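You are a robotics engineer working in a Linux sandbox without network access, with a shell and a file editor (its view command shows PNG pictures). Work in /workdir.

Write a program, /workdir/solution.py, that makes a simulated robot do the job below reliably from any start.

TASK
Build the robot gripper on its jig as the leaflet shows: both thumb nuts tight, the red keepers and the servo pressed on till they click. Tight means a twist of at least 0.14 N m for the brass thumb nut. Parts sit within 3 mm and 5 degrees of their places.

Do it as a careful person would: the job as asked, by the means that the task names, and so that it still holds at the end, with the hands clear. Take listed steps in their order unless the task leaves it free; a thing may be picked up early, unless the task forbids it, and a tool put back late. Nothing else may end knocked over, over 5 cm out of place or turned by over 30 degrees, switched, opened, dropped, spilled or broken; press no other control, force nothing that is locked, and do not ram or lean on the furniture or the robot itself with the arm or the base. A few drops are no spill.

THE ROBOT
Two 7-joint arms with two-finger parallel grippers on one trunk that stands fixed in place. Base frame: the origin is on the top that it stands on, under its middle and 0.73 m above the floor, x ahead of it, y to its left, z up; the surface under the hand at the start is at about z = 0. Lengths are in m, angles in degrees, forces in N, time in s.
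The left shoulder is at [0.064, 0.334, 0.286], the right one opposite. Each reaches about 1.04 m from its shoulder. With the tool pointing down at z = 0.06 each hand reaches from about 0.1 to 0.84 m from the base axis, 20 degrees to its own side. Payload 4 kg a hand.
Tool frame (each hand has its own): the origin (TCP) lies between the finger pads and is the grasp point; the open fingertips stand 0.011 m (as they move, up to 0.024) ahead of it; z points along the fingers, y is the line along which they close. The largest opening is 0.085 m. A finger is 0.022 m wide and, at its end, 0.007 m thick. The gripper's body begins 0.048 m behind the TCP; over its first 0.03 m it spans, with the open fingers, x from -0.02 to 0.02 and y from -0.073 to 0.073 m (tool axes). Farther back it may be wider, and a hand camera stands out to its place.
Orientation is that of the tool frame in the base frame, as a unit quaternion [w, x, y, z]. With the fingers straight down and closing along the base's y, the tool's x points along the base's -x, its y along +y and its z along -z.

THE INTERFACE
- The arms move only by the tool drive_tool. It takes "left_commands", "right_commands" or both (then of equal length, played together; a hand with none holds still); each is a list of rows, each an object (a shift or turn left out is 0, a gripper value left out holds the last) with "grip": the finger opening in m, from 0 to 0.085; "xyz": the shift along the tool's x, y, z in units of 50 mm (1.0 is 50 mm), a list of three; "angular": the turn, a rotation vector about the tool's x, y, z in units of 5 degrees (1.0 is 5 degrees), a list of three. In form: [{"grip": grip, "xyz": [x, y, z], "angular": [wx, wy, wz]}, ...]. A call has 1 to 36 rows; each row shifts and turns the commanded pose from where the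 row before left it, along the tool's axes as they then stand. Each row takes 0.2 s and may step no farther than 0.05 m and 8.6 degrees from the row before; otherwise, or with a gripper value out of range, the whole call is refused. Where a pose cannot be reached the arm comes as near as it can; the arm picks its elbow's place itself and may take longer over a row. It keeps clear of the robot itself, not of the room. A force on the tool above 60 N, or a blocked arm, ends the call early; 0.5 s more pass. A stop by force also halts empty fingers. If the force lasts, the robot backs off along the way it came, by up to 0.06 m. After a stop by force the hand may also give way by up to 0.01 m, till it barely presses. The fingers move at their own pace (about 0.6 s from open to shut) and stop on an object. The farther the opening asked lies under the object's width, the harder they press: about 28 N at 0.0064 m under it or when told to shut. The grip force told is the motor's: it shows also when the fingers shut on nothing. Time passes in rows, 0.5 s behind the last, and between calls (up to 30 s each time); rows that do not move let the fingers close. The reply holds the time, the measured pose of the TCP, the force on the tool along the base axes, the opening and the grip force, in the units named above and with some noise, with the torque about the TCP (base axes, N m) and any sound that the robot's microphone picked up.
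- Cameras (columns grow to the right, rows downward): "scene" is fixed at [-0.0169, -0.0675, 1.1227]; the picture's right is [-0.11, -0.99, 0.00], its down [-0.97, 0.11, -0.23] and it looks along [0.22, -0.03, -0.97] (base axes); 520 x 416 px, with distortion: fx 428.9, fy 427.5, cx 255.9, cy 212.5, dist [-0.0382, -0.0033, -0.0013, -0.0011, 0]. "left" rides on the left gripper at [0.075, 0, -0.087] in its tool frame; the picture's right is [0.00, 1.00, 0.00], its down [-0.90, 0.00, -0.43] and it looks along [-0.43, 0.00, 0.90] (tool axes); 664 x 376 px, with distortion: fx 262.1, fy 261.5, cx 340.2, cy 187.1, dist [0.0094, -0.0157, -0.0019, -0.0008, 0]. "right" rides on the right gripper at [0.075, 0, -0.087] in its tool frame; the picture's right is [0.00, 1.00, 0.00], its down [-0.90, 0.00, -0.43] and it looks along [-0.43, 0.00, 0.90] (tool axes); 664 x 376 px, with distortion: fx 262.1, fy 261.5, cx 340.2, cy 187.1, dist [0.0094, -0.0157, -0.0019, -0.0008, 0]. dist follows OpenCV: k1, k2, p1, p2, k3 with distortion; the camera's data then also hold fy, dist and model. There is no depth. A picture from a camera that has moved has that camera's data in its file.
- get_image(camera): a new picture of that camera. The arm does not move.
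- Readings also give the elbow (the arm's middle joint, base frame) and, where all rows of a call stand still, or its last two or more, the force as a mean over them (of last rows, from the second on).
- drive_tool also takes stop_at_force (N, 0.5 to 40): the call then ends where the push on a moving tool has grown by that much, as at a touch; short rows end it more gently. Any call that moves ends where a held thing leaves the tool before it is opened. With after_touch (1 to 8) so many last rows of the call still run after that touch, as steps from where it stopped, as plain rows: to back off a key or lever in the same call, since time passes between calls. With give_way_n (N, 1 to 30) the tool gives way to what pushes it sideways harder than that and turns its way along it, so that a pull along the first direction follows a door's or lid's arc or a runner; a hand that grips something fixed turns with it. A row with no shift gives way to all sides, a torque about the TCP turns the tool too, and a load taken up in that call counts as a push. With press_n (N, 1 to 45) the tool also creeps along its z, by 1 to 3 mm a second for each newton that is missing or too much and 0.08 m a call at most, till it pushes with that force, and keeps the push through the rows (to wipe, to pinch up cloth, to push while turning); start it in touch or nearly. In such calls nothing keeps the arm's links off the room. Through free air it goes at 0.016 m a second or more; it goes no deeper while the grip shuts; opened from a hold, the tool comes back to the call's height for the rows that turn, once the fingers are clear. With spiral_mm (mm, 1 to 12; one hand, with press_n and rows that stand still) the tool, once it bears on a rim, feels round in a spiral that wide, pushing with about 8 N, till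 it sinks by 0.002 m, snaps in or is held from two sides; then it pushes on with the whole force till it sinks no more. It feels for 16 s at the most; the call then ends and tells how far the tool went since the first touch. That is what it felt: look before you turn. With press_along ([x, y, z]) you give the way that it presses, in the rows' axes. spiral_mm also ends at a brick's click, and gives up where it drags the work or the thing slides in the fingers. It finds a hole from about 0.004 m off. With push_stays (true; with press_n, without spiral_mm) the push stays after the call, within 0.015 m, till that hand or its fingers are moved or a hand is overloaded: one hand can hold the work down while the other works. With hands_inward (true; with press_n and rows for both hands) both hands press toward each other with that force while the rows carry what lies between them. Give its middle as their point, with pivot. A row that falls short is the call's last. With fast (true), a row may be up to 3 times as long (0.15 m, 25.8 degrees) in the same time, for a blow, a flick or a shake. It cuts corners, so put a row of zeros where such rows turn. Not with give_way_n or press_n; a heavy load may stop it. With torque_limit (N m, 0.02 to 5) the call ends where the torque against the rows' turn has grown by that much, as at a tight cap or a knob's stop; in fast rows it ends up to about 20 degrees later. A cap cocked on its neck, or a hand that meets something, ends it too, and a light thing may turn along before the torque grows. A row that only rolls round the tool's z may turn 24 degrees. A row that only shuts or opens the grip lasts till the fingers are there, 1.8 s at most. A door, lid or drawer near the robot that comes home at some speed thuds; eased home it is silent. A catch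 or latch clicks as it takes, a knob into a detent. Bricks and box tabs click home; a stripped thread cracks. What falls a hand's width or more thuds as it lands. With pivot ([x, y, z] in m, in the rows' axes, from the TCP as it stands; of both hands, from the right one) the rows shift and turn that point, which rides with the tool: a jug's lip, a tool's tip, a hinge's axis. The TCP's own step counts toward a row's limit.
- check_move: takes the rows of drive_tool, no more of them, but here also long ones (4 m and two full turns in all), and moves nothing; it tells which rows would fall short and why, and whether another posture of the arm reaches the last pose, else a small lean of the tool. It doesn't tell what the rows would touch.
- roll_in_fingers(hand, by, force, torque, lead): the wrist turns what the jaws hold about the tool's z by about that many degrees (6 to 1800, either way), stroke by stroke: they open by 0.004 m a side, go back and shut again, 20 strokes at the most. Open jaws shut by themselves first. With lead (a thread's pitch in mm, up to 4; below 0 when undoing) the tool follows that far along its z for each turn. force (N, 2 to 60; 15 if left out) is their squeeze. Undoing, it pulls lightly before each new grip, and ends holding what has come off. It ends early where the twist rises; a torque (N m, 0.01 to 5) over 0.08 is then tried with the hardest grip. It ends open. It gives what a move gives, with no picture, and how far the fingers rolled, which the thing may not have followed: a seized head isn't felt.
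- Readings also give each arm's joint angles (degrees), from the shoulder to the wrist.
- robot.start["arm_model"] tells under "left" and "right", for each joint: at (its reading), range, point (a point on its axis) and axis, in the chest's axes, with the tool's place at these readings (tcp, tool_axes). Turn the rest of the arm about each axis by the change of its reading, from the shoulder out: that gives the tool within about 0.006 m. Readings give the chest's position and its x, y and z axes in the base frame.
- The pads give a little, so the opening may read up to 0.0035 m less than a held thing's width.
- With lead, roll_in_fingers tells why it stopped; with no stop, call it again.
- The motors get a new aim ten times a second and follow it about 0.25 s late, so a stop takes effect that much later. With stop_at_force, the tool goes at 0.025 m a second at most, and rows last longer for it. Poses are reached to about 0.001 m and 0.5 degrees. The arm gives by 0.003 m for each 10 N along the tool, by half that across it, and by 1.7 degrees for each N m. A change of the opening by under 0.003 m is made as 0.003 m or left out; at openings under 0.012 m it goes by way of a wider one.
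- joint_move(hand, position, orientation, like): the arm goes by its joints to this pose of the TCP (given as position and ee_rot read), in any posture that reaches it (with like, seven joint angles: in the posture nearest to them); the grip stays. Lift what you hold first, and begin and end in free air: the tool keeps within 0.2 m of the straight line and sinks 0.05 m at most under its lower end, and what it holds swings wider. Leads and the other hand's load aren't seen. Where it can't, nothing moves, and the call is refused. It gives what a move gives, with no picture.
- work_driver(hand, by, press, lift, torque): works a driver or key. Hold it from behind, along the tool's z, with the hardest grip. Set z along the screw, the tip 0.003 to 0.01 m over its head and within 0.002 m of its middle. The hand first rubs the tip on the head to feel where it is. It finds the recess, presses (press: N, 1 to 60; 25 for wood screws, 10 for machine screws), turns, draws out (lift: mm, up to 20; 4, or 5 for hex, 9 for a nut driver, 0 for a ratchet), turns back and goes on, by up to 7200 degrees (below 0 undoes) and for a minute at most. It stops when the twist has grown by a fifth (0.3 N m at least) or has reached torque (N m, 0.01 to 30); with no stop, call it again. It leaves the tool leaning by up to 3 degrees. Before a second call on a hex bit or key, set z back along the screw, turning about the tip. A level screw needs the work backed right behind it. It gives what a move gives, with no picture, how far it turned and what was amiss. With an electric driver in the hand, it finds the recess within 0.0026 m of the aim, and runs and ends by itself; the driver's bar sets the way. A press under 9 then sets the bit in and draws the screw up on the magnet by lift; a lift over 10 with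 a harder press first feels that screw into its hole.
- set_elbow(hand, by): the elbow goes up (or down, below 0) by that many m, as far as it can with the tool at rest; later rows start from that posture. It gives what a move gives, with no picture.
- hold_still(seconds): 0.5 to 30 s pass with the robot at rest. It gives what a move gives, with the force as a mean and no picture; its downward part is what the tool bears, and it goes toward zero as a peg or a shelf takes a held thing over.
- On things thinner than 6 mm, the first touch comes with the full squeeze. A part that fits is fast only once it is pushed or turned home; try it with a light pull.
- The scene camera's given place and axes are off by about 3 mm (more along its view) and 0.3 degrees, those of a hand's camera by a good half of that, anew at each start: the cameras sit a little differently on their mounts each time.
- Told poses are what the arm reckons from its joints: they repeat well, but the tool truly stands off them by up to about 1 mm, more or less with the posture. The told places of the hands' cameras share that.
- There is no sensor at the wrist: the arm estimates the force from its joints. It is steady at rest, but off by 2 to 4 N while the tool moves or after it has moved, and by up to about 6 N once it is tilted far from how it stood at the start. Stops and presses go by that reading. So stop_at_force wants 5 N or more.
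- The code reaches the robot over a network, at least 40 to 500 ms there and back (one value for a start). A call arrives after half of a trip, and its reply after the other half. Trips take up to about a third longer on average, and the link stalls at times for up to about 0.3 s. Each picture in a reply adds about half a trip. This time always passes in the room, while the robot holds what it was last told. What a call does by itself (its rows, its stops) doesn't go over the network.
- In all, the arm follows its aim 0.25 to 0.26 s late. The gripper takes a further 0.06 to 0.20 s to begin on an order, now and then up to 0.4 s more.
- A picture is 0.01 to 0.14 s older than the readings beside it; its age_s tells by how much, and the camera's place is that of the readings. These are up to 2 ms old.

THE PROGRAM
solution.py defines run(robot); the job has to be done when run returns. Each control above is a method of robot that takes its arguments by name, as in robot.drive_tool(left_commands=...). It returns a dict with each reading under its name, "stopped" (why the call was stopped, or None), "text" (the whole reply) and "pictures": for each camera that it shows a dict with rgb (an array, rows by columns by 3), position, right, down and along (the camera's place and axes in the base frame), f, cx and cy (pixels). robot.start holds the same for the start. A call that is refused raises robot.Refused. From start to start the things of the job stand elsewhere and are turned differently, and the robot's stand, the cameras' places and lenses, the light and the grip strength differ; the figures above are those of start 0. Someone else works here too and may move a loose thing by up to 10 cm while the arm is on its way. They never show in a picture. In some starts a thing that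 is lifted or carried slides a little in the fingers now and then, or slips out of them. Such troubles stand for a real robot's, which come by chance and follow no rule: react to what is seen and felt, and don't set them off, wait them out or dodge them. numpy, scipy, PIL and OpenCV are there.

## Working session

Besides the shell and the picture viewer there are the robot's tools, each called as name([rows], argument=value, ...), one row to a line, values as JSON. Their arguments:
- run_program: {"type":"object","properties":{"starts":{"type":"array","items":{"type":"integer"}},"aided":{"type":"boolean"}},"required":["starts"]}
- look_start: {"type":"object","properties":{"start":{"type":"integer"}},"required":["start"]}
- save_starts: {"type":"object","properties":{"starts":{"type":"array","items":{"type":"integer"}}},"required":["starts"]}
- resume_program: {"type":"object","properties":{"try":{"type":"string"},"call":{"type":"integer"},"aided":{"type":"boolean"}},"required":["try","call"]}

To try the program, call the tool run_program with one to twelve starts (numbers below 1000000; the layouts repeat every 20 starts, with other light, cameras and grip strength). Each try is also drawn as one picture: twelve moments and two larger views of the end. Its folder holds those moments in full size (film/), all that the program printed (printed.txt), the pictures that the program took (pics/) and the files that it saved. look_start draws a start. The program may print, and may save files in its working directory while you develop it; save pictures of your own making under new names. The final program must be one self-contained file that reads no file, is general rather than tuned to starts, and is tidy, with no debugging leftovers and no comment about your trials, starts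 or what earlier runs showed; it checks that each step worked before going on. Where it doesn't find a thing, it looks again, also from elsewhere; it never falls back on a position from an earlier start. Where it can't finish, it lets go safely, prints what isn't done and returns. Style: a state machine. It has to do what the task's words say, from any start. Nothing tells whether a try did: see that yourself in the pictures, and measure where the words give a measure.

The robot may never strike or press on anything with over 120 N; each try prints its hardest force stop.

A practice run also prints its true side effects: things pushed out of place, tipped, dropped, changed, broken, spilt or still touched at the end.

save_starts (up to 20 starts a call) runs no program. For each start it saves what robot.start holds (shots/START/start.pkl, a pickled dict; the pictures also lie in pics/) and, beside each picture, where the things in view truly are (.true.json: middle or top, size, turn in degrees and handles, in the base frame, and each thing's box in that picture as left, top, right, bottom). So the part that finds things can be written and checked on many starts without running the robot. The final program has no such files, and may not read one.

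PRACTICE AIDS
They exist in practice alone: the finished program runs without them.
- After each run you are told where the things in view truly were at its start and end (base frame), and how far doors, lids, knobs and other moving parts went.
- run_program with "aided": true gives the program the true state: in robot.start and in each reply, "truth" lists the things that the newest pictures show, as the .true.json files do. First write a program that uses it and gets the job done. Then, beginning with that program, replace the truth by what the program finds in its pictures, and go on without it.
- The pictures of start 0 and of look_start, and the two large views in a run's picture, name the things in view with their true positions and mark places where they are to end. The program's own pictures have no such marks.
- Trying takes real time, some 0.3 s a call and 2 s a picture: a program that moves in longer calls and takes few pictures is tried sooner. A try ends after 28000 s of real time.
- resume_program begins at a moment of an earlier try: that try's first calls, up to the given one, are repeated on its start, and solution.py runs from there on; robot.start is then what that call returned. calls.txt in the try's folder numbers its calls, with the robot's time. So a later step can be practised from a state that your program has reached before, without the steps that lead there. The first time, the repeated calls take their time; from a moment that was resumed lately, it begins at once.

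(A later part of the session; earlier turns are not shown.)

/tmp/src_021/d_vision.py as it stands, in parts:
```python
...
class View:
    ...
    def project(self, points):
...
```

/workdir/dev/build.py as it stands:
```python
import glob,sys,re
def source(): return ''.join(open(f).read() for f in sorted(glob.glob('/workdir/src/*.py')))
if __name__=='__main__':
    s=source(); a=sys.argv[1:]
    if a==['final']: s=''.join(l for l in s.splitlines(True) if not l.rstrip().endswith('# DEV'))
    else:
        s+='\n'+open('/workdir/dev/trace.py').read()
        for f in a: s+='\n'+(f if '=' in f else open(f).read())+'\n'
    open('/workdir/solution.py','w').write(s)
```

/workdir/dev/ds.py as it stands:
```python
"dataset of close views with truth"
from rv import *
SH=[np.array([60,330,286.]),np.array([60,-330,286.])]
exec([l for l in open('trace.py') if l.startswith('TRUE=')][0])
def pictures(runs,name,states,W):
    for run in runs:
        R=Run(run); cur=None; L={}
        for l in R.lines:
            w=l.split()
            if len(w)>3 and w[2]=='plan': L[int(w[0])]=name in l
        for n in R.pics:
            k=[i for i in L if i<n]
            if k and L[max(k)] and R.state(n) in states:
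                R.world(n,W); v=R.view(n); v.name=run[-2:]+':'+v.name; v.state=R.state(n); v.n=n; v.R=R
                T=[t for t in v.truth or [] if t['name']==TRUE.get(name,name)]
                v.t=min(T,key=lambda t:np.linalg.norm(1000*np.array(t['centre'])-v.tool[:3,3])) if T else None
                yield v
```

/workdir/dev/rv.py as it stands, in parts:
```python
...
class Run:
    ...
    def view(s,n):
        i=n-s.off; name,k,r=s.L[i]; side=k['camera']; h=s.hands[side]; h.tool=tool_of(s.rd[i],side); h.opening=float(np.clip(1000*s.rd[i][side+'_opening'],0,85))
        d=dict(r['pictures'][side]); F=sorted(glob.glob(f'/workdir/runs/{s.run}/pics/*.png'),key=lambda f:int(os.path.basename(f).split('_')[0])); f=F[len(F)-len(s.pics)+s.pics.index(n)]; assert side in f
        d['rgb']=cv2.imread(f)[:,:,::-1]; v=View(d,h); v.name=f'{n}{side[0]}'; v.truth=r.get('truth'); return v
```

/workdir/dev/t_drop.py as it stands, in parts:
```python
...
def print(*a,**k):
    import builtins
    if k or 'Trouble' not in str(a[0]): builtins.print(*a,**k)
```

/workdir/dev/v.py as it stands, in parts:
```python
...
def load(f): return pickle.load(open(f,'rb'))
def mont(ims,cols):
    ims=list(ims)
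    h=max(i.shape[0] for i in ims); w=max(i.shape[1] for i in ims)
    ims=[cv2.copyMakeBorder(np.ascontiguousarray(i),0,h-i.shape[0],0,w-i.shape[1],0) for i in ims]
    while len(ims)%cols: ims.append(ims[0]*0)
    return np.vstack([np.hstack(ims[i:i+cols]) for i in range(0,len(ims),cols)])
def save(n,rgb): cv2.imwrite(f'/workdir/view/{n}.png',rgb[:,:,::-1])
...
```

```bash
cd /workdir; grep -n "stub" runs/022_start18/log.txt | cut -c1-200 | head -14; echo; grep -n "stub" runs/022_start4/log.txt | cut -c1-190 | awk '!/plan/ || !s[$4 $6 $7]++' | head -40; echo; grep -n -B8 -A4 "60 N\|above 60\|force on the tool" runs/022_start11/log.txt | cut -c1-260 | head -50; grep -n "def stub_solids" -A12 src/c1_parts.py; cat dev/sim.py
```

```text
213:293 535s plan wrist stub right move cost 57.95 w 22.03 34.03 hold [-113.1   -2.     1.7] [0.5  0.47 0.73] at [412. -63.  36.] roll 37 to [146.  91.  44.] 69
214:299 548s part wrist stub ([409.4   1.9  11.2] tilt 32.04) score 0.54 (true-est [-1.4 -3.9 -0.2] tilt 34)
217:299 548s plan wrist stub right move cost 13.27 w 25.85 37.85 hold [-48.   -1.4   1. ] [-0.01 -0.34 -0.94] at [412.  18.  31.] roll 121 to [ 189. -147.   31.] -83
218:305 571s part wrist stub ([409.    0.6  12.8] tilt 32.16) score 0.68 (true-est [-1.  -2.6 -1.8] tilt 34)
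220:305 571s plan wrist stub right move cost 9.54 w 24.00 31.00 hold [-48.    0.    5.9] [ 0.01 -0.   -1.  ] at [421.  17.  34.] roll 115 to [ 452. -120.   37.] 117
230:325 604s part wrist stub ([424.8 -25.2  12. ] tilt 90.00) score 0.63 (true-est [ 0.2 -1.8 -0. ] tilt 90)
246:347 670s NO PLAN wrist stub
248:356 680s part wrist stub ([424.2 -28.2  12. ] tilt 90.00) score 0.71 (true-est [0.8 1.2 0. ] tilt 90)
250:356 680s NO PLAN wrist stub
252:365 716s part wrist stub ([424.3 -27.8  12. ] tilt 90.00) score 0.71 (true-est [0.7 0.8 0. ] tilt 90)
254:365 716s NO PLAN wrist stub
256:374 753s part wrist stub ([424.1 -28.4  12. ] tilt 90.00) score 0.71 (true-est [0.9 1.4 0. ] tilt 90)
258:374 753s NO PLAN wrist stub
260:383 789s part wrist stub ([424.1 -28.3  12. ] tilt 90.00) score 0.72 (true-est [0.9 1.3 0. ] tilt 90)

263:376 644s plan wrist stub left mount cost 1.17 w 24.00 36.00 hold [-48.    0.    1.2] [ 0.  0. -1.] at [437. 270.  37.] roll 50 to [320. 108.  45.] 50
264:384 652s part wrist stub ([429.9 283.2  17.6] tilt 3.40) score 0.75 (true-est [ 1.1  0.8 -1.6] tilt 3)
272:391 663s TESTDROP wrist stub [377.6 164.   95.7]
277:403 673s part wrist stub ([408.9 206.4  12.2] tilt 5.62) score 0.58 (true-est [ 1.1 -0.4 -1.2] tilt 174)
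281:409 679s part wrist stub ([409.4 205.5  12.5] tilt 5.20) score 0.61 (true-est [ 0.6  0.5 -1.5] tilt 174)
293:426 697s part wrist stub ([426.1 185.5  11.7] tilt 3.97) score 0.72 (true-est [ 0.9  0.5 -1.7] tilt 5)
297:432 703s part wrist stub ([426.  186.4  11.2] tilt 4.73) score 0.67 (true-est [ 1.  -0.4 -1.2] tilt 5)
309:449 722s part wrist stub ([466.8 125.5  11.8] tilt 14.77) score 0.68 (true-est [ 1.2  0.5 -1.8] tilt 168)
313:455 728s part wrist stub ([467.2 125.5  11.1] tilt 12.35) score 0.69 (true-est [ 0.8  0.5 -1.1] tilt 168)
321:462 739s TESTDROP wrist stub [444.3 106.  115.8]
326:473 747s part wrist stub ([471.1 113.8  10.2] tilt 6.48) score 0.54 (true-est [ 0.9 -0.8 -0.2] tilt 168)
330:479 754s part wrist stub ([470.7 112.9  11.5] tilt 10.97) score 0.61 (true-est [ 1.3  0.1 -1.5] tilt 168)
344:502 794s part wrist stub ([480.4  88.6  12.1] tilt 146.62) score 0.71 (true-est [ 0.6  0.4 -1.1] tilt 146)
347:502 794s plan wrist stub left move cost 54.73 w 22.12 34.12 hold [-103.4    2.7    7.4] [0.17 0.7  0.69] at [462. 128.  32.] roll 66 to [455.  39.  35.] -88
348:508 827s part wrist stub ([479.7  88.4  12.2] tilt 33.37) score 0.67 (true-est [ 1.3  0.6 -1.2] tilt 146)
352:514 847s part wrist stub ([479.7  87.8  12.2] tilt 33.43) score 0.75 (true-est [ 1.3  1.2 -1.2] tilt 146)
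360:526 878s part wrist stub ([496.1  96.3  10.4] tilt 5.71) score 0.68 (true-est [ 0.9 -0.3 -0.4] tilt 175)
364:532 899s part wrist stub ([497.8  96.5  11.5] tilt 5.00) score 0.61 (true-est [-0.8 -0.5 -1.5] tilt 175)
367:532 899s plan wrist stub right move cost 15.50 w 25.77 32.77 hold [-59.3   0.6   2.2] [ 0.26  0.2  -0.94] at [494.  95.  31.] roll -38 to [436.  33.  31.] -18
368:540 933s part wrist stub ([497.4  98.2  10.7] tilt 5.20) score 0.58 (true-est [-0.4 -2.2 -0.7] tilt 175)
378:556 965s part wrist stub ([441.2   6.1   6.8] tilt 5.13) score 0.56 (true-est [-1.2  0.9  3.2] tilt 175)
381:556 965s plan wrist stub right mount cost 0.55 w 24.00 36.00 hold [-48.    0.    2.5] [ 0.  0. -1.] at [440. -11.  27.] roll -51 to [320. 108.  47.] -31
382:562 968s part wrist stub ([440.3   7.8  10. ] tilt 5.08) score 0.64 (true-est [-0.3 -0.8  0. ] tilt 175)
396:572 986s short wrist stub 0.89 [0.77 1.12 0.89] 0.30 [ 1.4 -1.1  0.6]
399:577 990s inspect wrist stub 0.59 [0.24 0.08 0.08] [-0.18  1.79 -0.06] (true-est [ 0.1 -0.8  0.3] tilt 180)

284-422 726s plan yellow gear arm right move cost 57.30 w 72.05 84.05 hold [18.4 -6.2  3.9] [-0.   -0.33  0.94] at [437. 229.  27.] roll -77 to [134. 147.  21.] -154
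285-431 748s part yellow gear arm ([419.5 230.3   7. ] tilt 171.84) score 0.82 (true-est [-2.5  1.7 -1. ] tilt 172)
286-431 748s STATE choose 19:36 273
287-431 748s STATE approach
288-431 748s plan yellow gear arm left move cost 57.00 w 72.05 79.05 hold [18.4  4.  -0.5] [-0.    0.53  0.85] at [420. 227.  29.] roll -7 to [554. 509.  19.] 144
289-439 772s part yellow gear arm ([417.9 229.    8.6] tilt 172.27) score 0.79 (true-est [-0.9  3.  -2.6] tilt 172)
290-439 772s STATE grasp
291-439 772s plan yellow gear arm left move cost 53.96 w 72.05 84.05 hold [18.4 -0.9  3.1] [-0.    0.51  0.86] at [423. 224.  27.] roll -7 to [555. 529.  24.] 143
292:442 783s   ! drive_tool {'stopped': 'stopped in row 1 (left hand): the force on the tool passed its limit at 60 N (the readings are from after the stop); the commanded pose is now the measured one', 'stops so far': '1, the hardest at 60 N', 'stopped in row
293-442 783s closed 0.00 72.05 (8.63 0.69) 28.8
294-442 783s GRASP FAILED (8.63 0.69)
295:443 786s   ! drive_tool {'stops so far': '1, the hardest at 60 N'}
296-443 786s STATE choose 19:37 273
297-443 786s STATE approach
298-443 786s plan yellow gear arm right move cost 56.69 w 72.05 84.05 hold [18.4 -0.9  3.1] [-0.    0.51  0.86] at [423. 224.  27.] roll -129 to [180. 124.  26.] -6
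299:445 794s   ! drive_tool {'stops so far': '1, the hardest at 60 N'}
300:447 800s   ! drive_tool {'stops so far': '1, the hardest at 60 N'}
301:450 802s   ! drive_tool {'stops so far': '1, the hardest at 60 N'}
302-451 802s part yellow gear arm ([409.2 227.1   7. ] tilt 166.57) score 0.85 (true-est [-3.2  0.9  0. ] tilt 166)
303-451 802s STATE choose 19:37 273
304-451 802s STATE approach
305-451 802s plan yellow gear arm right move cost 52.28 w 72.05 84.05 hold [18.4 -6.3  4.2] [ 0.   -0.35  0.94] at [411. 225.  25.] roll -113 to [133. 157.  21.] -148
306:453 814s   ! drive_tool {'stops so far': '1, the hardest at 60 N'}
307:456 816s   ! drive_tool {'stops so far': '1, the hardest at 60 N'}
308-457 816s part yellow gear arm ([409.  227.1   6.6] tilt 166.46) score 0.82 (true-est [-3.   0.9  0.4] tilt 166)
309-457 816s STATE grasp
310-457 816s plan yellow gear arm right move cost 52.12 w 72.05 84.05 hold [18.4 -6.3  4.1] [-0.   -0.36  0.93] at [411. 225.  25.] roll -113 to [133. 157.  21.] -148
311:458 822s   ! drive_tool {'stops so far': '1, the hardest at 60 N'}
312:459 825s   ! drive_tool {'stops so far': '1, the hardest at 60 N'}
313:460 827s   ! drive_tool {'stops so far': '1, the hardest at 60 N'}
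314-460 827s closed 72.00 72.05 (1.09 0.42) 42.9
315-461 827s   near 0.76 far 0.76 (0.06 0.05)
316-461 827s held 0.76 d [-0.72  1.09  0.14] rot [-0.08 -0.68  0.1 ] open 72.00
317:462 829s   ! drive_tool {'stops so far': '1, the hardest at 60 N'}
318-462 829s STATE put_aside
319:464 832s   ! drive_tool {'stops so far': '1, the hardest at 60 N'}
320-464 832s TESTDROP yellow gear arm [411.2 223.7 114.5]
321:465 833s   ! drive_tool {'stops so far': '1, the hardest at 60 N'}
322-465 833s TROUBLE test drop
323-465 833s STATE recover
324:466 834s   ! drive_tool {'stops so far': '1, the hardest at 60 N'}
325-466 834s STATE choose 19:38 273
326-466 834s STATE search
327:468 842s   ! drive_tool {'stops so far': '1, the hardest at 60 N'}
328:470 846s   ! drive_tool {'stops so far': '1, the hardest at 60 N'}
329:473 848s   ! drive_tool {'stops so far': '1, the hardest at 60 N'}
330:476 850s   ! drive_tool {'stops so far': '1, the hardest at 60 N'}
331-477 850s part yellow gear arm ([437.  215.4   8. ] tilt 0.00) score 0.71 (true-est [ 2.   0.6 -0. ] tilt 0)
332-477 850s STATE choose 19:39 273
333-477 850s STATE approach
115:def stub_solids():
116-    corners = ((-5.5, 9.5, 0), (-75.3, 9.5, 90), (-75.3, -9.5, 180), (-5.5, -9.5, 270))
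117-    bar = [point for x, y, first in corners for point in arc(x, y, 2.5, first, first + 90, 4)]
118-    return [Solid(bar, 0, 9.5, "metal", bores(STUDS, 3.35)),
119-            Solid(circle(0, 0, 11), -125, -75, "metal", frame=pose((0, 0, 4.75), turn(Y, 90))),
120-            Solid(circle(-83, 0, 2.8), 15.4, 16.25, "black"), Solid(circle(-92, 0, 2.8), 15.4, 16.25, "black")]
121-
122-
123-def cover_solids():
124-    plate = [(-72, -14), (-10, -14), (10, -24), (36, -24), (72, -8), (72, 8), (36, 30.8), (10, 30.8),
125-             (-10, 14), (-72, 14)]
126-    holes = bores(STUDS + ((22, -16), (50, 9), (50, -9)), 3.45) + [circle(22, 16, 6.3)]
127-    pocket = ((8.65, 11.5, -14.5, 26.5), (32.5, 35.35, -14.5, 26.5), (11.5, 32.5, 26.5, 29.35),
from rv import *
from det import SH
from types import SimpleNamespace as NS
def machine(run,n,W=None):
    "an Assembler with the state of a run at call n (parts as at the last checkpoint)"
    R=Run(run); W=R.world(n,W or Workplace(SH)); m=Assembler.__new__(Assembler); rd=dict(R.rd[n-R.off])
    m.arms=[Arm(NS(start=R.rd[0]),s,rd) for s in('left','right')]
    for a in m.arms: a.camera_error=R.hands[a.side].camera_error
    m.place=W; m.planner=Planner(W,m.arms); return R,m
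def culprits(W,tool,boxes,but=()):
    out=[]
    for b in W.bodies(but):
        c=b.cloud; c=c[c[:,2]>1]
        if len(c):
            h=[headroom(shifted(tool,500*Z),bx[None],c+500*Z) for bx in boxes]
            if min(h)<=0: out.append((getattr(getattr(b,'kind',None),'name',None) or [k for k,v in W.__dict__.items() if v is b][0],int(np.argmin(h)),round(min(h))))
    return out
def plot(W,extra=(),z=3):
    t=W.table; a=np.zeros((*t.SIZE,3),np.uint8); a[t.bare]=(60,120,70)
    for b,c in [(W.trays,(110,110,110)),(W.rests,(160,160,160)),(W.jig,(140,140,170)),(W.leaflet,(250,250,250)),(W.trunk,(90,90,200))]+[(p,(255,160,0)) for p in W.parts]:
        if b.pose is not None: a[t.cells(b.cloud)]=c
    for p in extra: a[t.cells(np.atleast_2d(p))]=(255,0,255)
    a=cv2.resize(a[::-1,::-1],None,fx=z,fy=z,interpolation=0)
    for y in range(-900,1000,100): cv2.putText(a,str(y),(int((1000-y)/4*z)-12,12),0,.4,(255,255,0))
    for x in range(0,900,100): cv2.putText(a,str(x),(0,int((900-x)/4*z)+4),0,.4,(255,255,0))
    return a
```

```bash
cd /workdir; sed -n 208,250p runs/022_start18/log.txt | cut -c1-210; ls runs | grep "start18\|start38\|start58"; grep -h "stub" runs/01[78]_start18/log.txt | cut -c1-200 | head -20; cat dev/rv.py | head -60; ls runs/022_start18/pics | awk -F_ '$1>290 && $1<380' | grep png | tr '\n' ' '
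```

```text
290 533s STATE inspect
293 535s   jig 0.54 [-0.9   1.84  0.23] [0.09 0.09 0.07]
293 535s inspect yellow gear arm 0.59 [-0.03  0.01  0.51] [ 0.09 -0.22  0.3 ] (true-est [-0.2  0.4 -0.1] tilt 0)
293 535s STATE choose 19:37 273
293 535s STATE approach
293 535s plan wrist stub right move cost 57.95 w 22.03 34.03 hold [-113.1   -2.     1.7] [0.5  0.47 0.73] at [412. -63.  36.] roll 37 to [146.  91.  44.] 69
299 548s part wrist stub ([409.4   1.9  11.2] tilt 32.04) score 0.54 (true-est [-1.4 -3.9 -0.2] tilt 34)
299 548s STATE choose 19:37 273
299 548s STATE approach
299 548s plan wrist stub right move cost 13.27 w 25.85 37.85 hold [-48.   -1.4   1. ] [-0.01 -0.34 -0.94] at [412.  18.  31.] roll 121 to [ 189. -147.   31.] -83
305 571s part wrist stub ([409.    0.6  12.8] tilt 32.16) score 0.68 (true-est [-1.  -2.6 -1.8] tilt 34)
305 571s STATE grasp
305 571s plan wrist stub right move cost 9.54 w 24.00 31.00 hold [-48.    0.    5.9] [ 0.01 -0.   -1.  ] at [421.  17.  34.] roll 115 to [ 452. -120.   37.] 117
310 588s closed 24.00 24.00 (1.02 0.13) 27.9
311 588s   near 0.59 far 0.60 (0.21 0.29)
311 588s held 0.59 d [-0.2  -0.11  0.8 ] rot [ 0.67 -0.18 -0.27] open 24.00
312 590s STATE put_aside
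314 592s   ! drive_tool {'stopped': 'stopped in row 5 (right hand): the held thing left the tool; the commanded pose is now the measured one', 'stopped in row 5 (right hand)': 'the held thing left the tool; the
314 592s TROUBLE stopped in row 5 (right hand): the held thing left the tool; the commanded pose is now the measured one
314 592s STATE recover
316 596s STATE choose 19:39 273
316 596s STATE search
325 604s part wrist stub ([424.8 -25.2  12. ] tilt 90.00) score 0.63 (true-est [ 0.2 -1.8 -0. ] tilt 90)
325 604s STATE choose 19:41 273
325 604s STATE approach
325 604s plan cover plate left move cost 5.19 w 28.00 40.00 hold [-24.    0.    0.9] [ 0. -0. -1.] at [383. 259.  37.] roll -88 to [419. 519.  25.] -17
333 644s part cover plate ([381.3 236.1  19.8] tilt 0.00) score 0.66 (true-est [-0.3 -0.1  0.2] tilt 0)
333 644s STATE grasp
333 644s plan cover plate left move cost 3.96 w 28.00 40.00 hold [-24.    0.    0.9] [-0. -0. -1.] at [384. 260.  37.] roll -88 to [419. 519.  25.] -17
336 656s closed 28.00 28.00 (0.97 0.33) 27.2
337 656s   near 0.65 far 0.65 (0.01 0.01)
337 656s held 0.65 d [-0.22 -0.71 -0.07] rot [ 0.01  0.04 -0.3 ] open 28.00
338 658s STATE put_aside
340 663s STATE lay_down
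341 663s   near 0.64 far 0.64 (0.01 0.01)
341 663s held 0.64 d [-0.18  0.13  0.2 ] rot [ 0.    0.12 -0.06] open 28.00
347 670s part cover plate ([403.8 500.    7.8] tilt 0.00) score 0.66 (true-est [-1.8  0.   0.2] tilt 0)
347 670s STATE choose 19:42 273
347 670s NO PLAN wrist stub
347 670s STATE search
356 680s part wrist stub ([424.2 -28.2  12. ] tilt 90.00) score 0.71 (true-est [0.8 1.2 0. ] tilt 90)
356 680s STATE choose 19:44 273
356 680s NO PLAN wrist stub
009_start18
016_start18
017_start18
022_start18
268 484s plan wrist stub right move cost 9.43 w 25.82 37.82 hold [-48.   -1.4   1. ] [ 0.   -0.36 -0.93] at [412.  15.  30.] roll 121 to [440.  67.  31.] 121
274 500s part wrist stub ([408.7   0.4  12.3] tilt 31.74) score 0.69 (true-est [-0.7 -2.4 -1.3] tilt 34)
274 500s plan wrist stub right move cost 5.78 w 24.00 31.00 hold [-48.    0.    6.1] [-0.  0. -1.] at [421.  17.  34.] roll 115 to [ 452. -120.   37.] 118
280 520s plan wrist stub right move cost 6.96 w 24.00 31.00 hold [-48.    0.    6.1] [-0.  0. -1.] at [421.  17.  34.] roll -65 to [456. -84.  37.] -43
286 538s part wrist stub ([410.1  -0.1  12.4] tilt 31.65) score 0.56 (true-est [-2.1 -1.9 -1.4] tilt 34)
286 538s plan wrist stub right move cost 5.58 w 24.00 31.00 hold [-48.   0.   6.] [-0.01 -0.   -1.  ] at [422.  17.  34.] roll -66 to [456. -84.  37.] -43
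290 557s plan wrist stub right move cost 6.87 w 24.00 31.00 hold [-37.   -0.    5.9] [-0.01 -0.   -1.  ] at [421.  28.  34.] roll -65 to [459. -74.  37.] -42
296 572s part wrist stub ([410.1   1.   12.1] tilt 31.54) score 0.56 (true-est [-2.1 -2.  -1.1] tilt 34)
296 572s plan wrist stub right move cost 7.42 w 24.00 31.00 hold [-37.   -0.    6.3] [-0.  0. -1.] at [421.  29.  34.] roll -64 to [459. -74.  37.] -42
310 599s part wrist stub ([452.8 -96.   13.9] tilt 3.10) score 0.61 (true-est [-1.8 -2.  -3.9] tilt 5)
310 599s plan wrist stub right mount cost 2.40 w 24.00 36.00 hold [-48.    0.    1.2] [ 0.  0. -1.] at [457. -80.  33.] roll -43 to [320.   8.  45.] 142
316 603s part wrist stub ([452.5 -97.8  10.7] tilt 8.42) score 0.56 (true-est [-1.5 -0.2 -0.7] tilt 5)
316 603s plan wrist stub right mount cost 2.39 w 24.00 36.00 hold [-48.    0.    1.2] [ 0.  0. -1.] at [454. -80.  30.] roll -26 to [320.   8.  45.] 142
330 627s short wrist stub -0.41 [ 0.42 -0.15 -0.4 ] 0.35 [-1.4  0.5  4.6]
335 635s inspect wrist stub 0.49 [-0.06 -0.18 -0.11] [-0.92  2.77  0.18] (true-est [ 0.5 -1.  -1.5] tilt 0)
from env import *
def calls(run):
    f=open(f'/workdir/runs/{run}/calls.pkl','rb'); L=[]
    while True:
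        try: L.append(pickle.load(f))
        except EOFError: return L
def tool_of(r,s): return pose(1000*np.array(r[s+'_position']),Rotation.from_quat(np.roll(r[s+'_ee_rot'],-1)).as_matrix())
class Run:
    def __init__(s,run):
        s.run=run; s.L=calls(run); s.hands={k:FakeHand(k) for k in('left','right')}; s.rd=[]; rd={}
        for name,k,r in s.L:
            if isinstance(r,dict): rd={**rd,**r}
            s.rd.append(rd)
        s.cks=sorted(int(f.split('ck')[-1][:-4]) for f in glob.glob(f'/workdir/runs/{run}/ck*.pkl'))
        s.lines=open(f'/workdir/runs/{run}/log.txt').read().splitlines(); s.off=int(s.lines[0].split()[0])
        s.pics=[i+s.off for i,c in enumerate(s.L) if c[0]=='get_image']
    def state(s,n): return [l.split()[3] for l in s.lines if ' STATE ' in l and int(l.split()[0])<n][-1]
    def ck(s,n): return load(f'/workdir/runs/{s.run}/ck{max([c for c in s.cks if c<n] or s.cks[:1])}.pkl')
    def world(s,n,W):
        d=s.ck(n)
        for p,q in zip(W.parts,d['parts']): p.pose,p.mounted,p.fixed=q
        W.jig.pose=W.trays.pose=W.rests.pose=d['jig']; W.leaflet.pose=d['leaflet']; W.table=TableMap.__new__(TableMap); W.table.__dict__=d['plan']; W.walls=W.table.walls()
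        for h,e in zip(s.hands.values(),d['err']): h.camera_error=e
        return W
    def view(s,n):
        i=n-s.off; name,k,r=s.L[i]; side=k['camera']; h=s.hands[side]; h.tool=tool_of(s.rd[i],side); h.opening=float(np.clip(1000*s.rd[i][side+'_opening'],0,85))
        d=dict(r['pictures'][side]); F=sorted(glob.glob(f'/workdir/runs/{s.run}/pics/*.png'),key=lambda f:int(os.path.basename(f).split('_')[0])); f=F[len(F)-len(s.pics)+s.pics.index(n)]; assert side in f
        d['rgb']=cv2.imread(f)[:,:,::-1]; v=View(d,h); v.name=f'{n}{side[0]}'; v.truth=r.get('truth'); return v
291_right.png 295_right.png 304_right.png 307_right.png 311_right.png 315_right.png 319_right.png 329_right.png 332_right.png 335_right.png 339_right.png 342_right.png 348_right.png 357_right.png 360_right.png 363_right.png 369_left.png 372_left.png 376_left.png 
```

```bash
cd /workdir; python3 - <<'E'
import json,glob
for s in range(20):
    for f in glob.glob(f'shots/{s}/pics/*.true.json'):
        j=json.load(open(f)); L=j if isinstance(j,list) else j.get('things',j)
        t=[t for t in L if 'stub' in t['name']]
        if t: print(s,t[0]['centre'],t[0].get('tilt'),end=' | '); break
E
echo; grep -n "class Fit" -A135 src/d_vision.py
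```

```text
0 [0.469, 0.268, 0.016] 1 | 1 [0.365, -0.103, 0.012] 2 | 2 [0.349, 0.467, 0.011] 2 | 3 [0.211, -0.188, 0.014] 4 | 4 [0.431, 0.284, 0.016] 3 | 5 [0.439, 0.204, 0.011] 2 | 6 [0.351, 0.114, 0.018] 5 | 7 [0.244, 0.114, 0.013] 2 | 8 [0.389, 0.082, 0.013] 0 | 9 [0.422, 0.065, 0.01] 12 | 10 [0.283, 0.159, 0.018] 5 | 11 [0.154, 0.281, 0.01] 12 | 12 [0.436, 0.504, 0.01] 12 | 13 [0.227, 0.058, 0.011] 34 | 14 [0.463, -0.021, 0.01] 12 | 15 [0.41, 0.266, 0.01] 11 | 16 [0.208, -0.086, 0.01] 12 | 17 [0.223, 0.079, 0.016] 16 | 18 [0.408, -0.002, 0.011] 34 | 19 [0.4, 0.369, 0.017] 0 | 
190:class Fit:
191-    """The pose of a shape refined on the edges in some views, and how well it explains them.
192-
193-    `slack` tells how far the first guess may be off: mm along, then degrees about, the given axes.
194-    Each picture may be shifted by a pixel or so, since the arm stands a little off its told pose.
195-    """
196-
197-    def __init__(self, shape, guess, views, others=(), slack=(20, 20, 20, 30, 30, 30), axes=None,
198-                 reaches=(7, 5, 3, 2, 1.5), most=400):
199-        self.shape, self.pose, self.views, self.others = shape, guess, views, others
200-        self.shifts = np.zeros((len(views), 2))
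201-        axes = np.kron(np.eye(2), np.eye(3) if axes is None else axes)
202-        prior = np.eye(6 + self.shifts.size) * (1.0 if len(views) > 1 else 1e4)
203-        prior[:6, :6] = self.certainty = axes @ np.diag(1 / np.square(slack, dtype=float)) @ axes.T
204-        for reach in reaches:
205-            self.improve(guess, prior, reach, most)
206-        self.judge(most)
207-
208-    def outlines(self, most):
209-        for i, view in enumerate(self.views):
210-            outline = Outline(self.shape, self.pose, view, self.others, most)
211-            outline.pixels += self.shifts[i]
212-            if len(outline.points) > 5:
213-                yield i, outline
214-
215-    def improve(self, guess, prior, reach, most):
216-        centre, rows = apply(self.pose, self.shape.centre), []
217-        for i, outline in self.outlines(most):
218-            offset, clarity = outline.match(reach)
219-            rows.append(np.column_stack([offset, clarity ** 2 * outline.length / reach ** 2, outline.jacobian(centre),
220-                                         np.kron(np.eye(len(self.views))[i], outline.outward)]))
221-        if not rows:
222-            return
223-        rows = np.vstack(rows)
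224-        offset, weight, jacobian = rows[:, 0], rows[:, 1], rows[:, 2:]
225-        drift = np.concatenate([centre - apply(guess, self.shape.centre),
226-                                turn_vector(self.pose[:3, :3] @ guess[:3, :3].T), self.shifts.ravel()])
227-        change = np.zeros(len(drift))
228-        for width in reach * np.array([1, 0.6, 0.4, 0.3, 0.3]):
229-            robust = weight / (1 + ((offset - jacobian @ change) / width) ** 2) ** 2
230-            doubt = np.linalg.inv(jacobian.T @ (robust[:, None] * jacobian) + prior)
231-            change = doubt @ (jacobian.T @ (robust * offset) - prior @ drift)
232-        self.certainty = np.linalg.inv(doubt[:6, :6])
233-        self.shifts += change[6:].reshape(-1, 2)
234-        self.pose = shifted(turned(self.pose, turn(change[3:6], np.linalg.norm(change[3:6])), centre), change[:3])
235-
236-    def judge(self, most):
237-        """Sets the share of the edges that are found, and of the faces that have the right colour."""
238-        found, expected, suited, area, self.in_sight = 0.0, 1e-9, 0.0, 1e-9, 0.0
239-        for i, outline in self.outlines(most):
240-            offset, clarity = outline.match(2)
241-            weight = outline.length * np.where(outline.contour, 1, 0.4)
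242-            found += np.sum(weight * clarity * np.exp(-(offset / 1.2) ** 2))
243-            expected += weight.sum()
244-            self.in_sight = max(self.in_sight, outline.in_sight)
245-            pixels, tints, sizes = visible_faces(self.shape, self.pose, outline.view, self.others, most)
246-            suited += sizes @ outline.view.tint_at(tints, pixels + self.shifts[i])
247-            area += sizes.sum()
248-        self.length, self.edges, self.colour = expected, found / expected, suited / area
249-        self.score = self.edges * (0.4 + 0.6 * self.colour)
250-        self.evidence = self.score * (expected / max(len(self.views), 1)) ** 0.45
251-
252-
253-def visible_faces(shape, frame, view, others, most):
254-    """Pixels on the faces that a view shows, with their tints and the area that each stands for."""
255-    eye = apply(inverse(frame), view.eye[:3, 3])
256-    points, normals, tints = shape.face_points[:most], shape.face_normals[:most], shape.face_tint[:most]
257-    facing = np.einsum("ij,ij->i", normals, unit(eye - points))
258-    mirroring = np.isin(tints, [TINTS.index(tint) for tint in ("white", "brass", "metal")])
259-    chosen = np.flatnonzero((facing > 0.1) & ~(mirroring & (normals @ frame[2, :3] < 0.5)))
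260-    lifted = points[chosen] + 1.4 * shape.cell * normals[chosen]
261-    chosen = chosen[~shape.hides(lifted, eye) & view.shows(apply(frame, lifted), others)]
262-    area = shape.spacing ** 2 * len(shape.face_points) / len(points)
263-    return view.project(apply(frame, points[chosen])), tints[chosen], facing[chosen] * area
```

```bash
cd /workdir/dev; cat env.py | head -40; cat kt.py | head -40; python3 - <<'E'
from rv import *
R=Run('022_start4'); ims=[]
for n in R.pics:
    if 378<n<580:
        v=R.view(n); t=[t for t in v.truth if 'stub' in t['name']]
        if not t: continue
        t=t[0]; c=v.project(1000*np.array(t['centre'])).ravel().astype(int)
        a=cv2.getRectSubPix(np.ascontiguousarray(v.rgb if hasattr(v,'rgb') else v.image).astype(np.uint8),(260,260),(float(c[0]),float(c[1])))
        cv2.putText(a,f"{n} {t['tilt']}",(3,16),0,.55,(255,255,0),2); ims.append(a)
print(t)
save('a',mont(ims[:30],6))
E
```

```text
import os
os.environ['OPENBLAS_NUM_THREADS']='1'
import sys; sys.path.insert(0,'/workdir/dev')
import build,time,json
_s=build.source(); open('/tmp/sol_src.py','w').write(_s)
exec(compile(_s,'/tmp/sol_src.py','exec'))
from v import load,mont,save,glob,pickle
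np.set_printoptions(suppress=True,precision=2,linewidth=160)
def log(*a): print(*a)
class FakeHand:
    def __init__(s,side='left'): s.camera_error=np.eye(4); s.side=side
def mkview(f,hands):
    d=load(f); side=d.get('side')
    if side is None:
        side=min(('left','right'),key=lambda h:np.linalg.norm(np.array(d['last'][h+'_position'])-d['position']))
        w,x,y,z=d['last'][side+'_ee_rot']; d['tool']=pose(1000*np.array(d['last'][side+'_position']),Rotation.from_quat([x,y,z,w]).as_matrix())
    h=hands.setdefault(side,FakeHand(side)); h.tool=d['tool']; h.opening=1000*d['last'][side+'_opening']
    v=View(d,h); v.name=os.path.basename(f)[:-4]; v.truth=d.get('truth'); v.d=d
    return v
def overlay(view,items,z=2,size=None,gam=.8,others=(),centre=None):
    "items: (shape,pose)"
    os_=[Outline(s,T,view,others,1500) for s,T in items]
    px=np.vstack([o.pixels for o in os_]) if os_ else np.zeros((0,2))
    if size is None: c=view.size/2; size=view.size*z
    else: c=(px.min(0)+px.max(0))/2 if len(px) else view.size/2
    if centre is not None: c=centre
    if z is None: z=min(6,.85*min(np.array(size)/(np.ptp(px,axis=0)+4))) if len(px) else 1
    M=np.array([[z,0,-z*c[0]+size[0]/2],[0,z,-z*c[1]+size[1]/2]])
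    a=cv2.warpAffine(np.float32(view.rgb),M,(int(size[0]),int(size[1])),flags=cv2.INTER_CUBIC); a=(255*(np.clip(a,0,255)/255)**gam).astype('uint8')
    for p in px@M[:,:2].T+M[:,2]:
        x,y=np.round(p-.5).astype(int)
        if x>=0 and y>=0: a[y:y+(2 if z>1.2 else 1),x:x+(2 if z>1.2 else 1)]=(255,0,255)
    cv2.putText(a,getattr(view,'name',''),(3,12),0,.45,(255,255,0),1)
    return a
from ds import *
import env
W=Workplace(SH); name=sys.argv[1].replace('_',' '); K0=env.keyed
def spy(kind,fit):
    s=[]
    for fr in (fit.pose,fit.pose@kind.reversal):
        k=Fit(kind.key,fr,fit.views,[*fit.others,Body(kind.shape,fr)],(.5,.5,.5,.01,.01,.01),reaches=[2]); s.append(f't{tilt(fr):.0f} e{k.edges:.2f} L{k.length:.0f}')
    spy.s=s; return K0(kind,fit)
env.keyed=spy
for run in sys.argv[2:]:
    vs=[]
    for v in pictures([run],name,('approach',),W):
        vs=[u for u in vs if v.n-u.n<5]+[v]
        if len(vs)==2 and v.t:
            c=1000*np.array(v.t['centre']); P=[p for p in W.parts if p.kind.name==name and p.pose is not None]
            if not P: continue
            p=min(P,key=lambda p:np.linalg.norm(p.centre-c)); spy.s=''; W.refit(p,vs); vs=[]
            print(run[4:],v.n,'true',v.t['tilt'],*(['lost'] if p.pose is None else ['est',round(tilt(p.pose)),'dyaw',round(wrap(bearing(p.pose[:3,0])-v.t['yaw'])) if 'servo' in name else '',round(p.score,2),np.round(c-p.centre,1)]),*spy.s,flush=True)
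{'name': 'aluminium wrist stub', 'centre': [0.321, 0.125, 0.025], 'size': [0.024, 0.122, 0.022], 'yaw': 0.0, 'tilt': 180, 'foot_top_z': [0.014, 0.036]}
```

View /workdir/view/a.png

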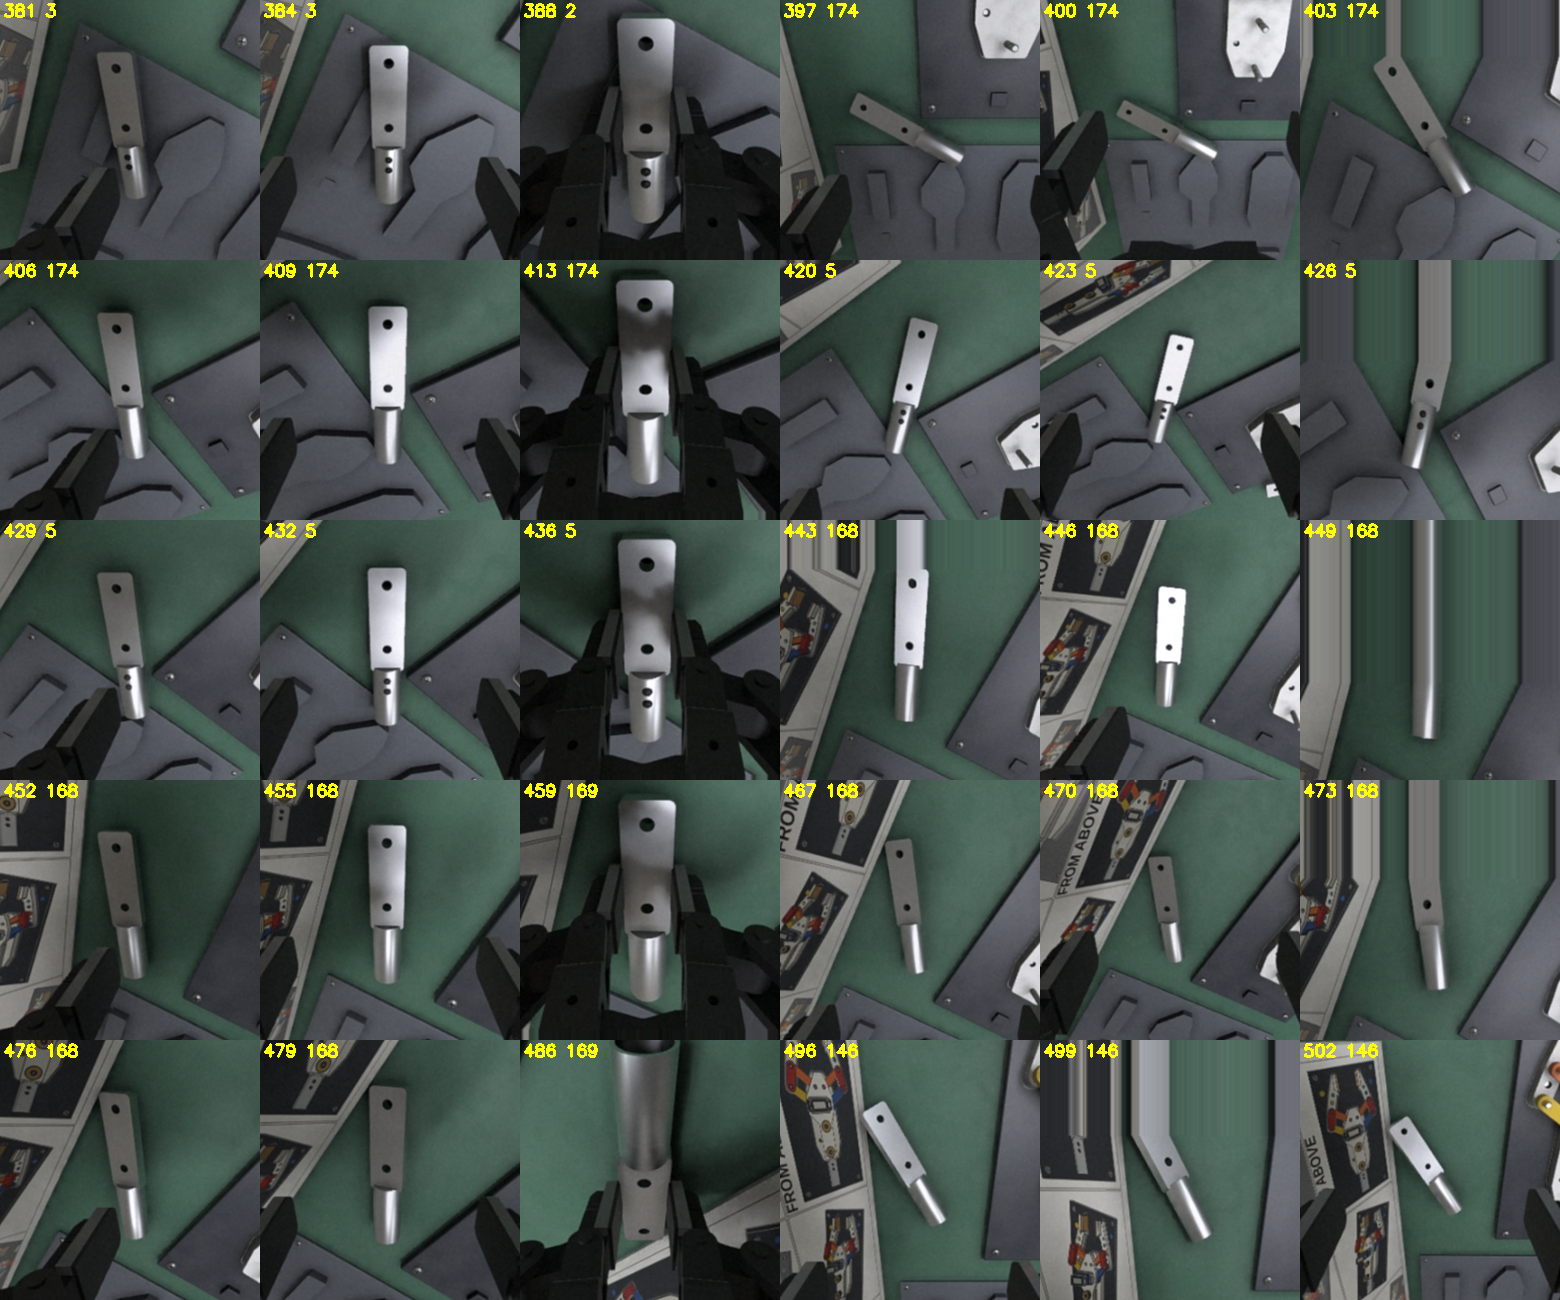

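```bash
cd /workdir; sed -n 1,188p src/d_vision.py
```

```text
# ---------------------------------------------------------------- pictures

SLANTS = 6


def ramp(value, zero, one):
    return np.clip((value - zero) / (one - zero), 0, 1)


def camera_pose(picture):
    axes = np.column_stack([picture["right"], picture["down"], picture["along"]])
    return pose(1000 * np.asarray(picture["position"]), Rotation.from_matrix(axes).as_matrix())


class View:
    """A picture from a hand camera, with the maps that models are matched against."""
    SLOPE_UNIT = np.float32(0.01)

    def __init__(self, picture, hand):
        self.hand, self.tool, self.boxes = hand, hand.tool, gripper_boxes(hand.opening)[:FINGER_BOXES]
        self.told = camera_pose(picture)
        self.focal = np.array([picture["f"], picture.get("fy", picture["f"])])
        self.middle = np.array([picture["cx"], picture["cy"]])
        self.distortion = np.asarray(picture.get("dist", np.zeros(5)), float)
        self.rgb = picture["rgb"]  # DEV
        smooth = cv2.GaussianBlur(np.asarray(picture["rgb"], np.float32), (0, 0), 0.6)
        self.size, self.grey = np.array(smooth.shape[1::-1]), smooth.mean(2)
        self.slopes = [np.rint(cv2.Scharr(smooth, -1, *order) / 32 / self.SLOPE_UNIT).astype(np.int16)
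                       for order in ((1, 0), (0, 1))]
        self.grain = float(np.median(np.linalg.norm(self.slopes[0] * self.SLOPE_UNIT, axis=2)))
        self.open = self.beside(apply(self.tool, box_corners(self.boxes[:6])))
        self.maps, self.searched = np.zeros((len(TINTS) + SLANTS, *self.grey.shape), np.uint8), False
        for layer, tint in zip(self.maps, self.classify(smooth)):
            layer[:] = np.where(self.open, 255 * tint, 90)

    @property
    def eye(self):
        return self.told @ self.hand.camera_error

    @staticmethod
    def classify(rgb):
        """How well each pixel suits each of TINTS; the green table gives the level of the light."""
        hue, saturation, value = cv2.split(cv2.cvtColor(rgb / 255, cv2.COLOR_RGB2HSV))

        def band(middle, half, least):
            return (ramp(np.abs(wrap(hue - middle)), half + 5, half)
                    * ramp(saturation, least - 0.1, least) * ramp(value * saturation, 0.03, 0.07))

        green = band(140, 40, 0.18)
        level = value / (np.median(value[green > 0.5]) if (green > 0.5).mean() > 0.01 else np.median(value))
        plain = ramp(saturation, 0.3, 0.22) * (1 - green)
        glare = ramp(rgb[..., :2].min(2), 215, 240)
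        maps = {"green": green, "red": band(0, 13, 0.35), "orange": band(27, 10, 0.45), "yellow": band(53, 9, 0.45),
                "brass": np.maximum(band(42, 11, 0.3), glare), "blue": band(215, 20, 0.38),
                "white": plain * np.maximum(ramp(level, 1.1, 1.4), ramp(value, 0.75, 0.85)),
                "bright": plain * np.maximum(ramp(level, 1.5, 1.7), ramp(value, 0.8, 0.9)),
                "black": ramp(level, 0.85, 0.55) * (1 - green), "grey": plain, "metal": plain}
        return [maps[tint] for tint in TINTS]

    def beside(self, hulls):
        """The pixels that none of these sets of points covers."""
        mask = np.ones(self.grey.shape, np.uint8)
        for points in hulls:
            cv2.fillConvexPoly(mask, cv2.convexHull(np.round(self.project(points)).astype(np.int32)), 0)
        mask[[0, -1]] = mask[:, [0, -1]] = 0
        return mask > 0

    def search_maps(self):
        """The tints, and for each of SLANTS directions how near a pixel is to such an edge."""
        if not self.searched:
            self.searched, width = True, 1 + 2 * round(1.6 * self.focal[0] / self.eye[2, 3])
            gx, gy = (slope * self.SLOPE_UNIT for slope in self.slopes)
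            for layer, slant in zip(self.maps[len(TINTS):], np.arange(SLANTS) * np.pi / SLANTS):
                cos, sin = float(np.cos(slant)), float(np.sin(slant))
                slope, skew = np.linalg.norm(gx * cos + gy * sin, axis=2), np.linalg.norm(gx * sin - gy * cos, axis=2)
                strength = np.maximum(slope - 1.5 * skew - 1.5 * self.grain, 0) / (self.grey + 40)
                near = cv2.dilate(strength / (strength + 0.04), np.ones((width, width)))
                layer[:] = np.where(self.open, 255 * cv2.blur(near, (width, width)), 90)
        return self.maps

    def scale_at(self, point):
        """Pixels for each mm."""
        return self.focal[0] / max(apply(inverse(self.eye), point)[2], 30)

    def project(self, points):
        local = apply(inverse(self.eye), points)
        depth = np.maximum(local[..., 2], 1)
        x, y = np.clip(local[..., 0] / depth, -1.6, 1.6), np.clip(local[..., 1] / depth, -1, 1)
        k1, k2, p1, p2, k3 = self.distortion
        r = x * x + y * y
        gain = 1 + r * (k1 + r * (k2 + r * k3))
        bent = np.stack([x * gain + 2 * p1 * x * y + p2 * (r + 2 * x * x),
                         y * gain + 2 * p2 * x * y + p1 * (r + 2 * y * y)], -1)
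        return bent * self.focal + self.middle

    def on_level(self, pixels, height):
        """Where the rays through these pixels meet a level plane."""
        flat = (np.asarray(pixels, float).reshape(-1, 1, 2) - self.middle) / self.focal
        flat = cv2.undistortPoints(flat, np.eye(3), self.distortion)[:, 0]
        eye = self.eye
        rays = np.insert(flat, 2, 1, 1) @ eye[:3, :3].T
        return eye[:3, 3] + rays * (height - eye[2, 3]) / np.minimum(rays[:, 2:], -1e-3)

    def shows(self, points, others=(), border=3):
        """Which points lie in the picture with neither the gripper nor other bodies before them."""
        pixels, eye = self.project(points), self.eye[:3, 3]
        seen = np.all((pixels > border) & (pixels < self.size - 1 - border), axis=1)
        to_tool = inverse(self.tool)
        local = apply(to_tool, points[seen])[:, None]
        enter, leave = ray_span(local, unit(apply(to_tool, eye) - local), self.boxes[:, 0], self.boxes[:, 1])
        seen[seen] = ~(leave > enter).any(1)
        for body in others:
            back = inverse(body.pose)
            seen[seen] = ~body.shape.hides(apply(back, points[seen]), apply(back, eye))
        return seen

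    def tint_at(self, tint, pixels):
        cell = np.clip(np.round(pixels).astype(int), 0, self.size - 1)
        return self.maps[tint, cell[..., 1], cell[..., 0]] / 255


class Outline:
    """The edge samples of a shape that one view shows, with their places in the picture."""

    def __init__(self, shape, frame, view, others=(), most=400):
        eye = apply(inverse(frame), view.eye[:3, 3])
        rays = unit(eye - shape.points)
        first, second = np.einsum("ij,ij->i", shape.first, rays), np.einsum("ij,ij->i", shape.second, rays)
        second[shape.paint] = -1
        contour = (first > 0) != (second > 0)
        chosen = np.flatnonzero(contour | (shape.sharp & (first > 0.08) & (second > 0.08)))
        thinning = max(1.0, len(chosen) / most)
        chosen = chosen[:most]
        lifted = shape.points[chosen] + 1.4 * shape.cell * unit(shape.first[chosen] + shape.second[chosen])
        free = ~shape.hides(lifted, eye)
        seen = view.shows(apply(frame, lifted[free]), others)
        self.view, self.in_sight = view, seen.mean() if len(seen) else 0.0
        self.index = chosen = chosen[free][seen]
        self.points = apply(frame, shape.points[chosen])
        self.pixels = view.project(self.points)
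        along = view.project(self.points + shape.steps[chosen] @ frame[:3, :3].T) - self.pixels
        self.length = np.linalg.norm(along, axis=1) * thinning
        self.outward = unit(along)[:, ::-1] * [-1, 1] * np.where(first[chosen] > 0, 1, -1)[:, None]
        self.contour, self.line, self.tint = contour[chosen], shape.line[chosen], shape.tint[chosen]

    def match(self, reach):
        """For each sample, the offset to the likeliest edge across it and how clear that edge is."""
        view, step = self.view, 0.5 if reach < 5 else 1.0
        offsets = np.arange(-np.ceil(reach) - step, np.ceil(reach) + 1.5 * step, step)
        across = self.outward[:, None].astype(np.float32)
        probes = (self.pixels[:, None] + offsets[:, None] * across).astype(np.float32)

        def read(image, shift=0.0):
            return cv2.remap(image, probes + float(shift) * across, None, cv2.INTER_CUBIC,
                             borderMode=cv2.BORDER_REPLICATE)

        grey, (gx, gy) = read(view.grey), (read(slope) * view.SLOPE_UNIT for slope in view.slopes)
        slope = np.linalg.norm(gx * across[..., :1] + gy * across[..., 1:], axis=2)
        skew = np.linalg.norm(gx * across[..., 1:] - gy * across[..., :1], axis=2)
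        if self.line.any():
            width = max(1.5, 1.2 * view.focal[0] / np.linalg.norm(self.points.mean(0) - view.eye[:3, 3]))
            ridge = (read(view.grey, width / 3) + read(view.grey, -width / 3) + grey) / 3 \
                - (read(view.grey, width) + read(view.grey, -width)) / 2
            slope[self.line] = ridge[self.line]
        strength = np.maximum(slope - skew - 1.5 * view.grain, 0) / (grey + 40)
        clarity = strength / (strength + 0.025)
        inner = view.tint_at(self.tint[:, None], probes - 1.5 * across)
        outer = view.tint_at(self.tint[:, None], probes + 2.0 * across)
        likely = np.where(self.contour[:, None], (0.5 + 0.5 * inner) * (1 - 0.4 * outer),
                          0.5 + 0.25 * (inner + outer))
        likely = np.where(self.line[:, None], 1, likely) * strength / (strength + 0.06)
        peak = (slope[:, 1:-1] >= slope[:, :-2]) & (slope[:, 1:-1] > slope[:, 2:])
        merit = peak * (likely * np.exp(-1.2 * (offsets / reach) ** 2))[:, 1:-1]
        rows, best = np.arange(len(merit)), merit.argmax(1) + 1
        before, top, after = slope[rows, best - 1], slope[rows, best], slope[rows, best + 1]
        fine = np.clip((after - before) / np.maximum(2 * (2 * top - before - after), 1e-6), -0.5, 0.5)
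        return offsets[best] + step * fine, clarity[rows, best] * (merit.max(1) > 0)

    def jacobian(self, about):
        """Pixels moved outward for a shift (mm) and a turn (degrees) of the body about a point."""
        eye = self.view.eye
        local = apply(inverse(eye), self.points)
        gain = self.outward * self.view.focal / local[:, 2:]
        push = np.insert(gain, 2, -np.sum(gain * local[:, :2], 1) / local[:, 2], 1) @ eye[:3, :3].T
        return np.hstack([push, np.radians(np.cross(self.points - about, push))])
```

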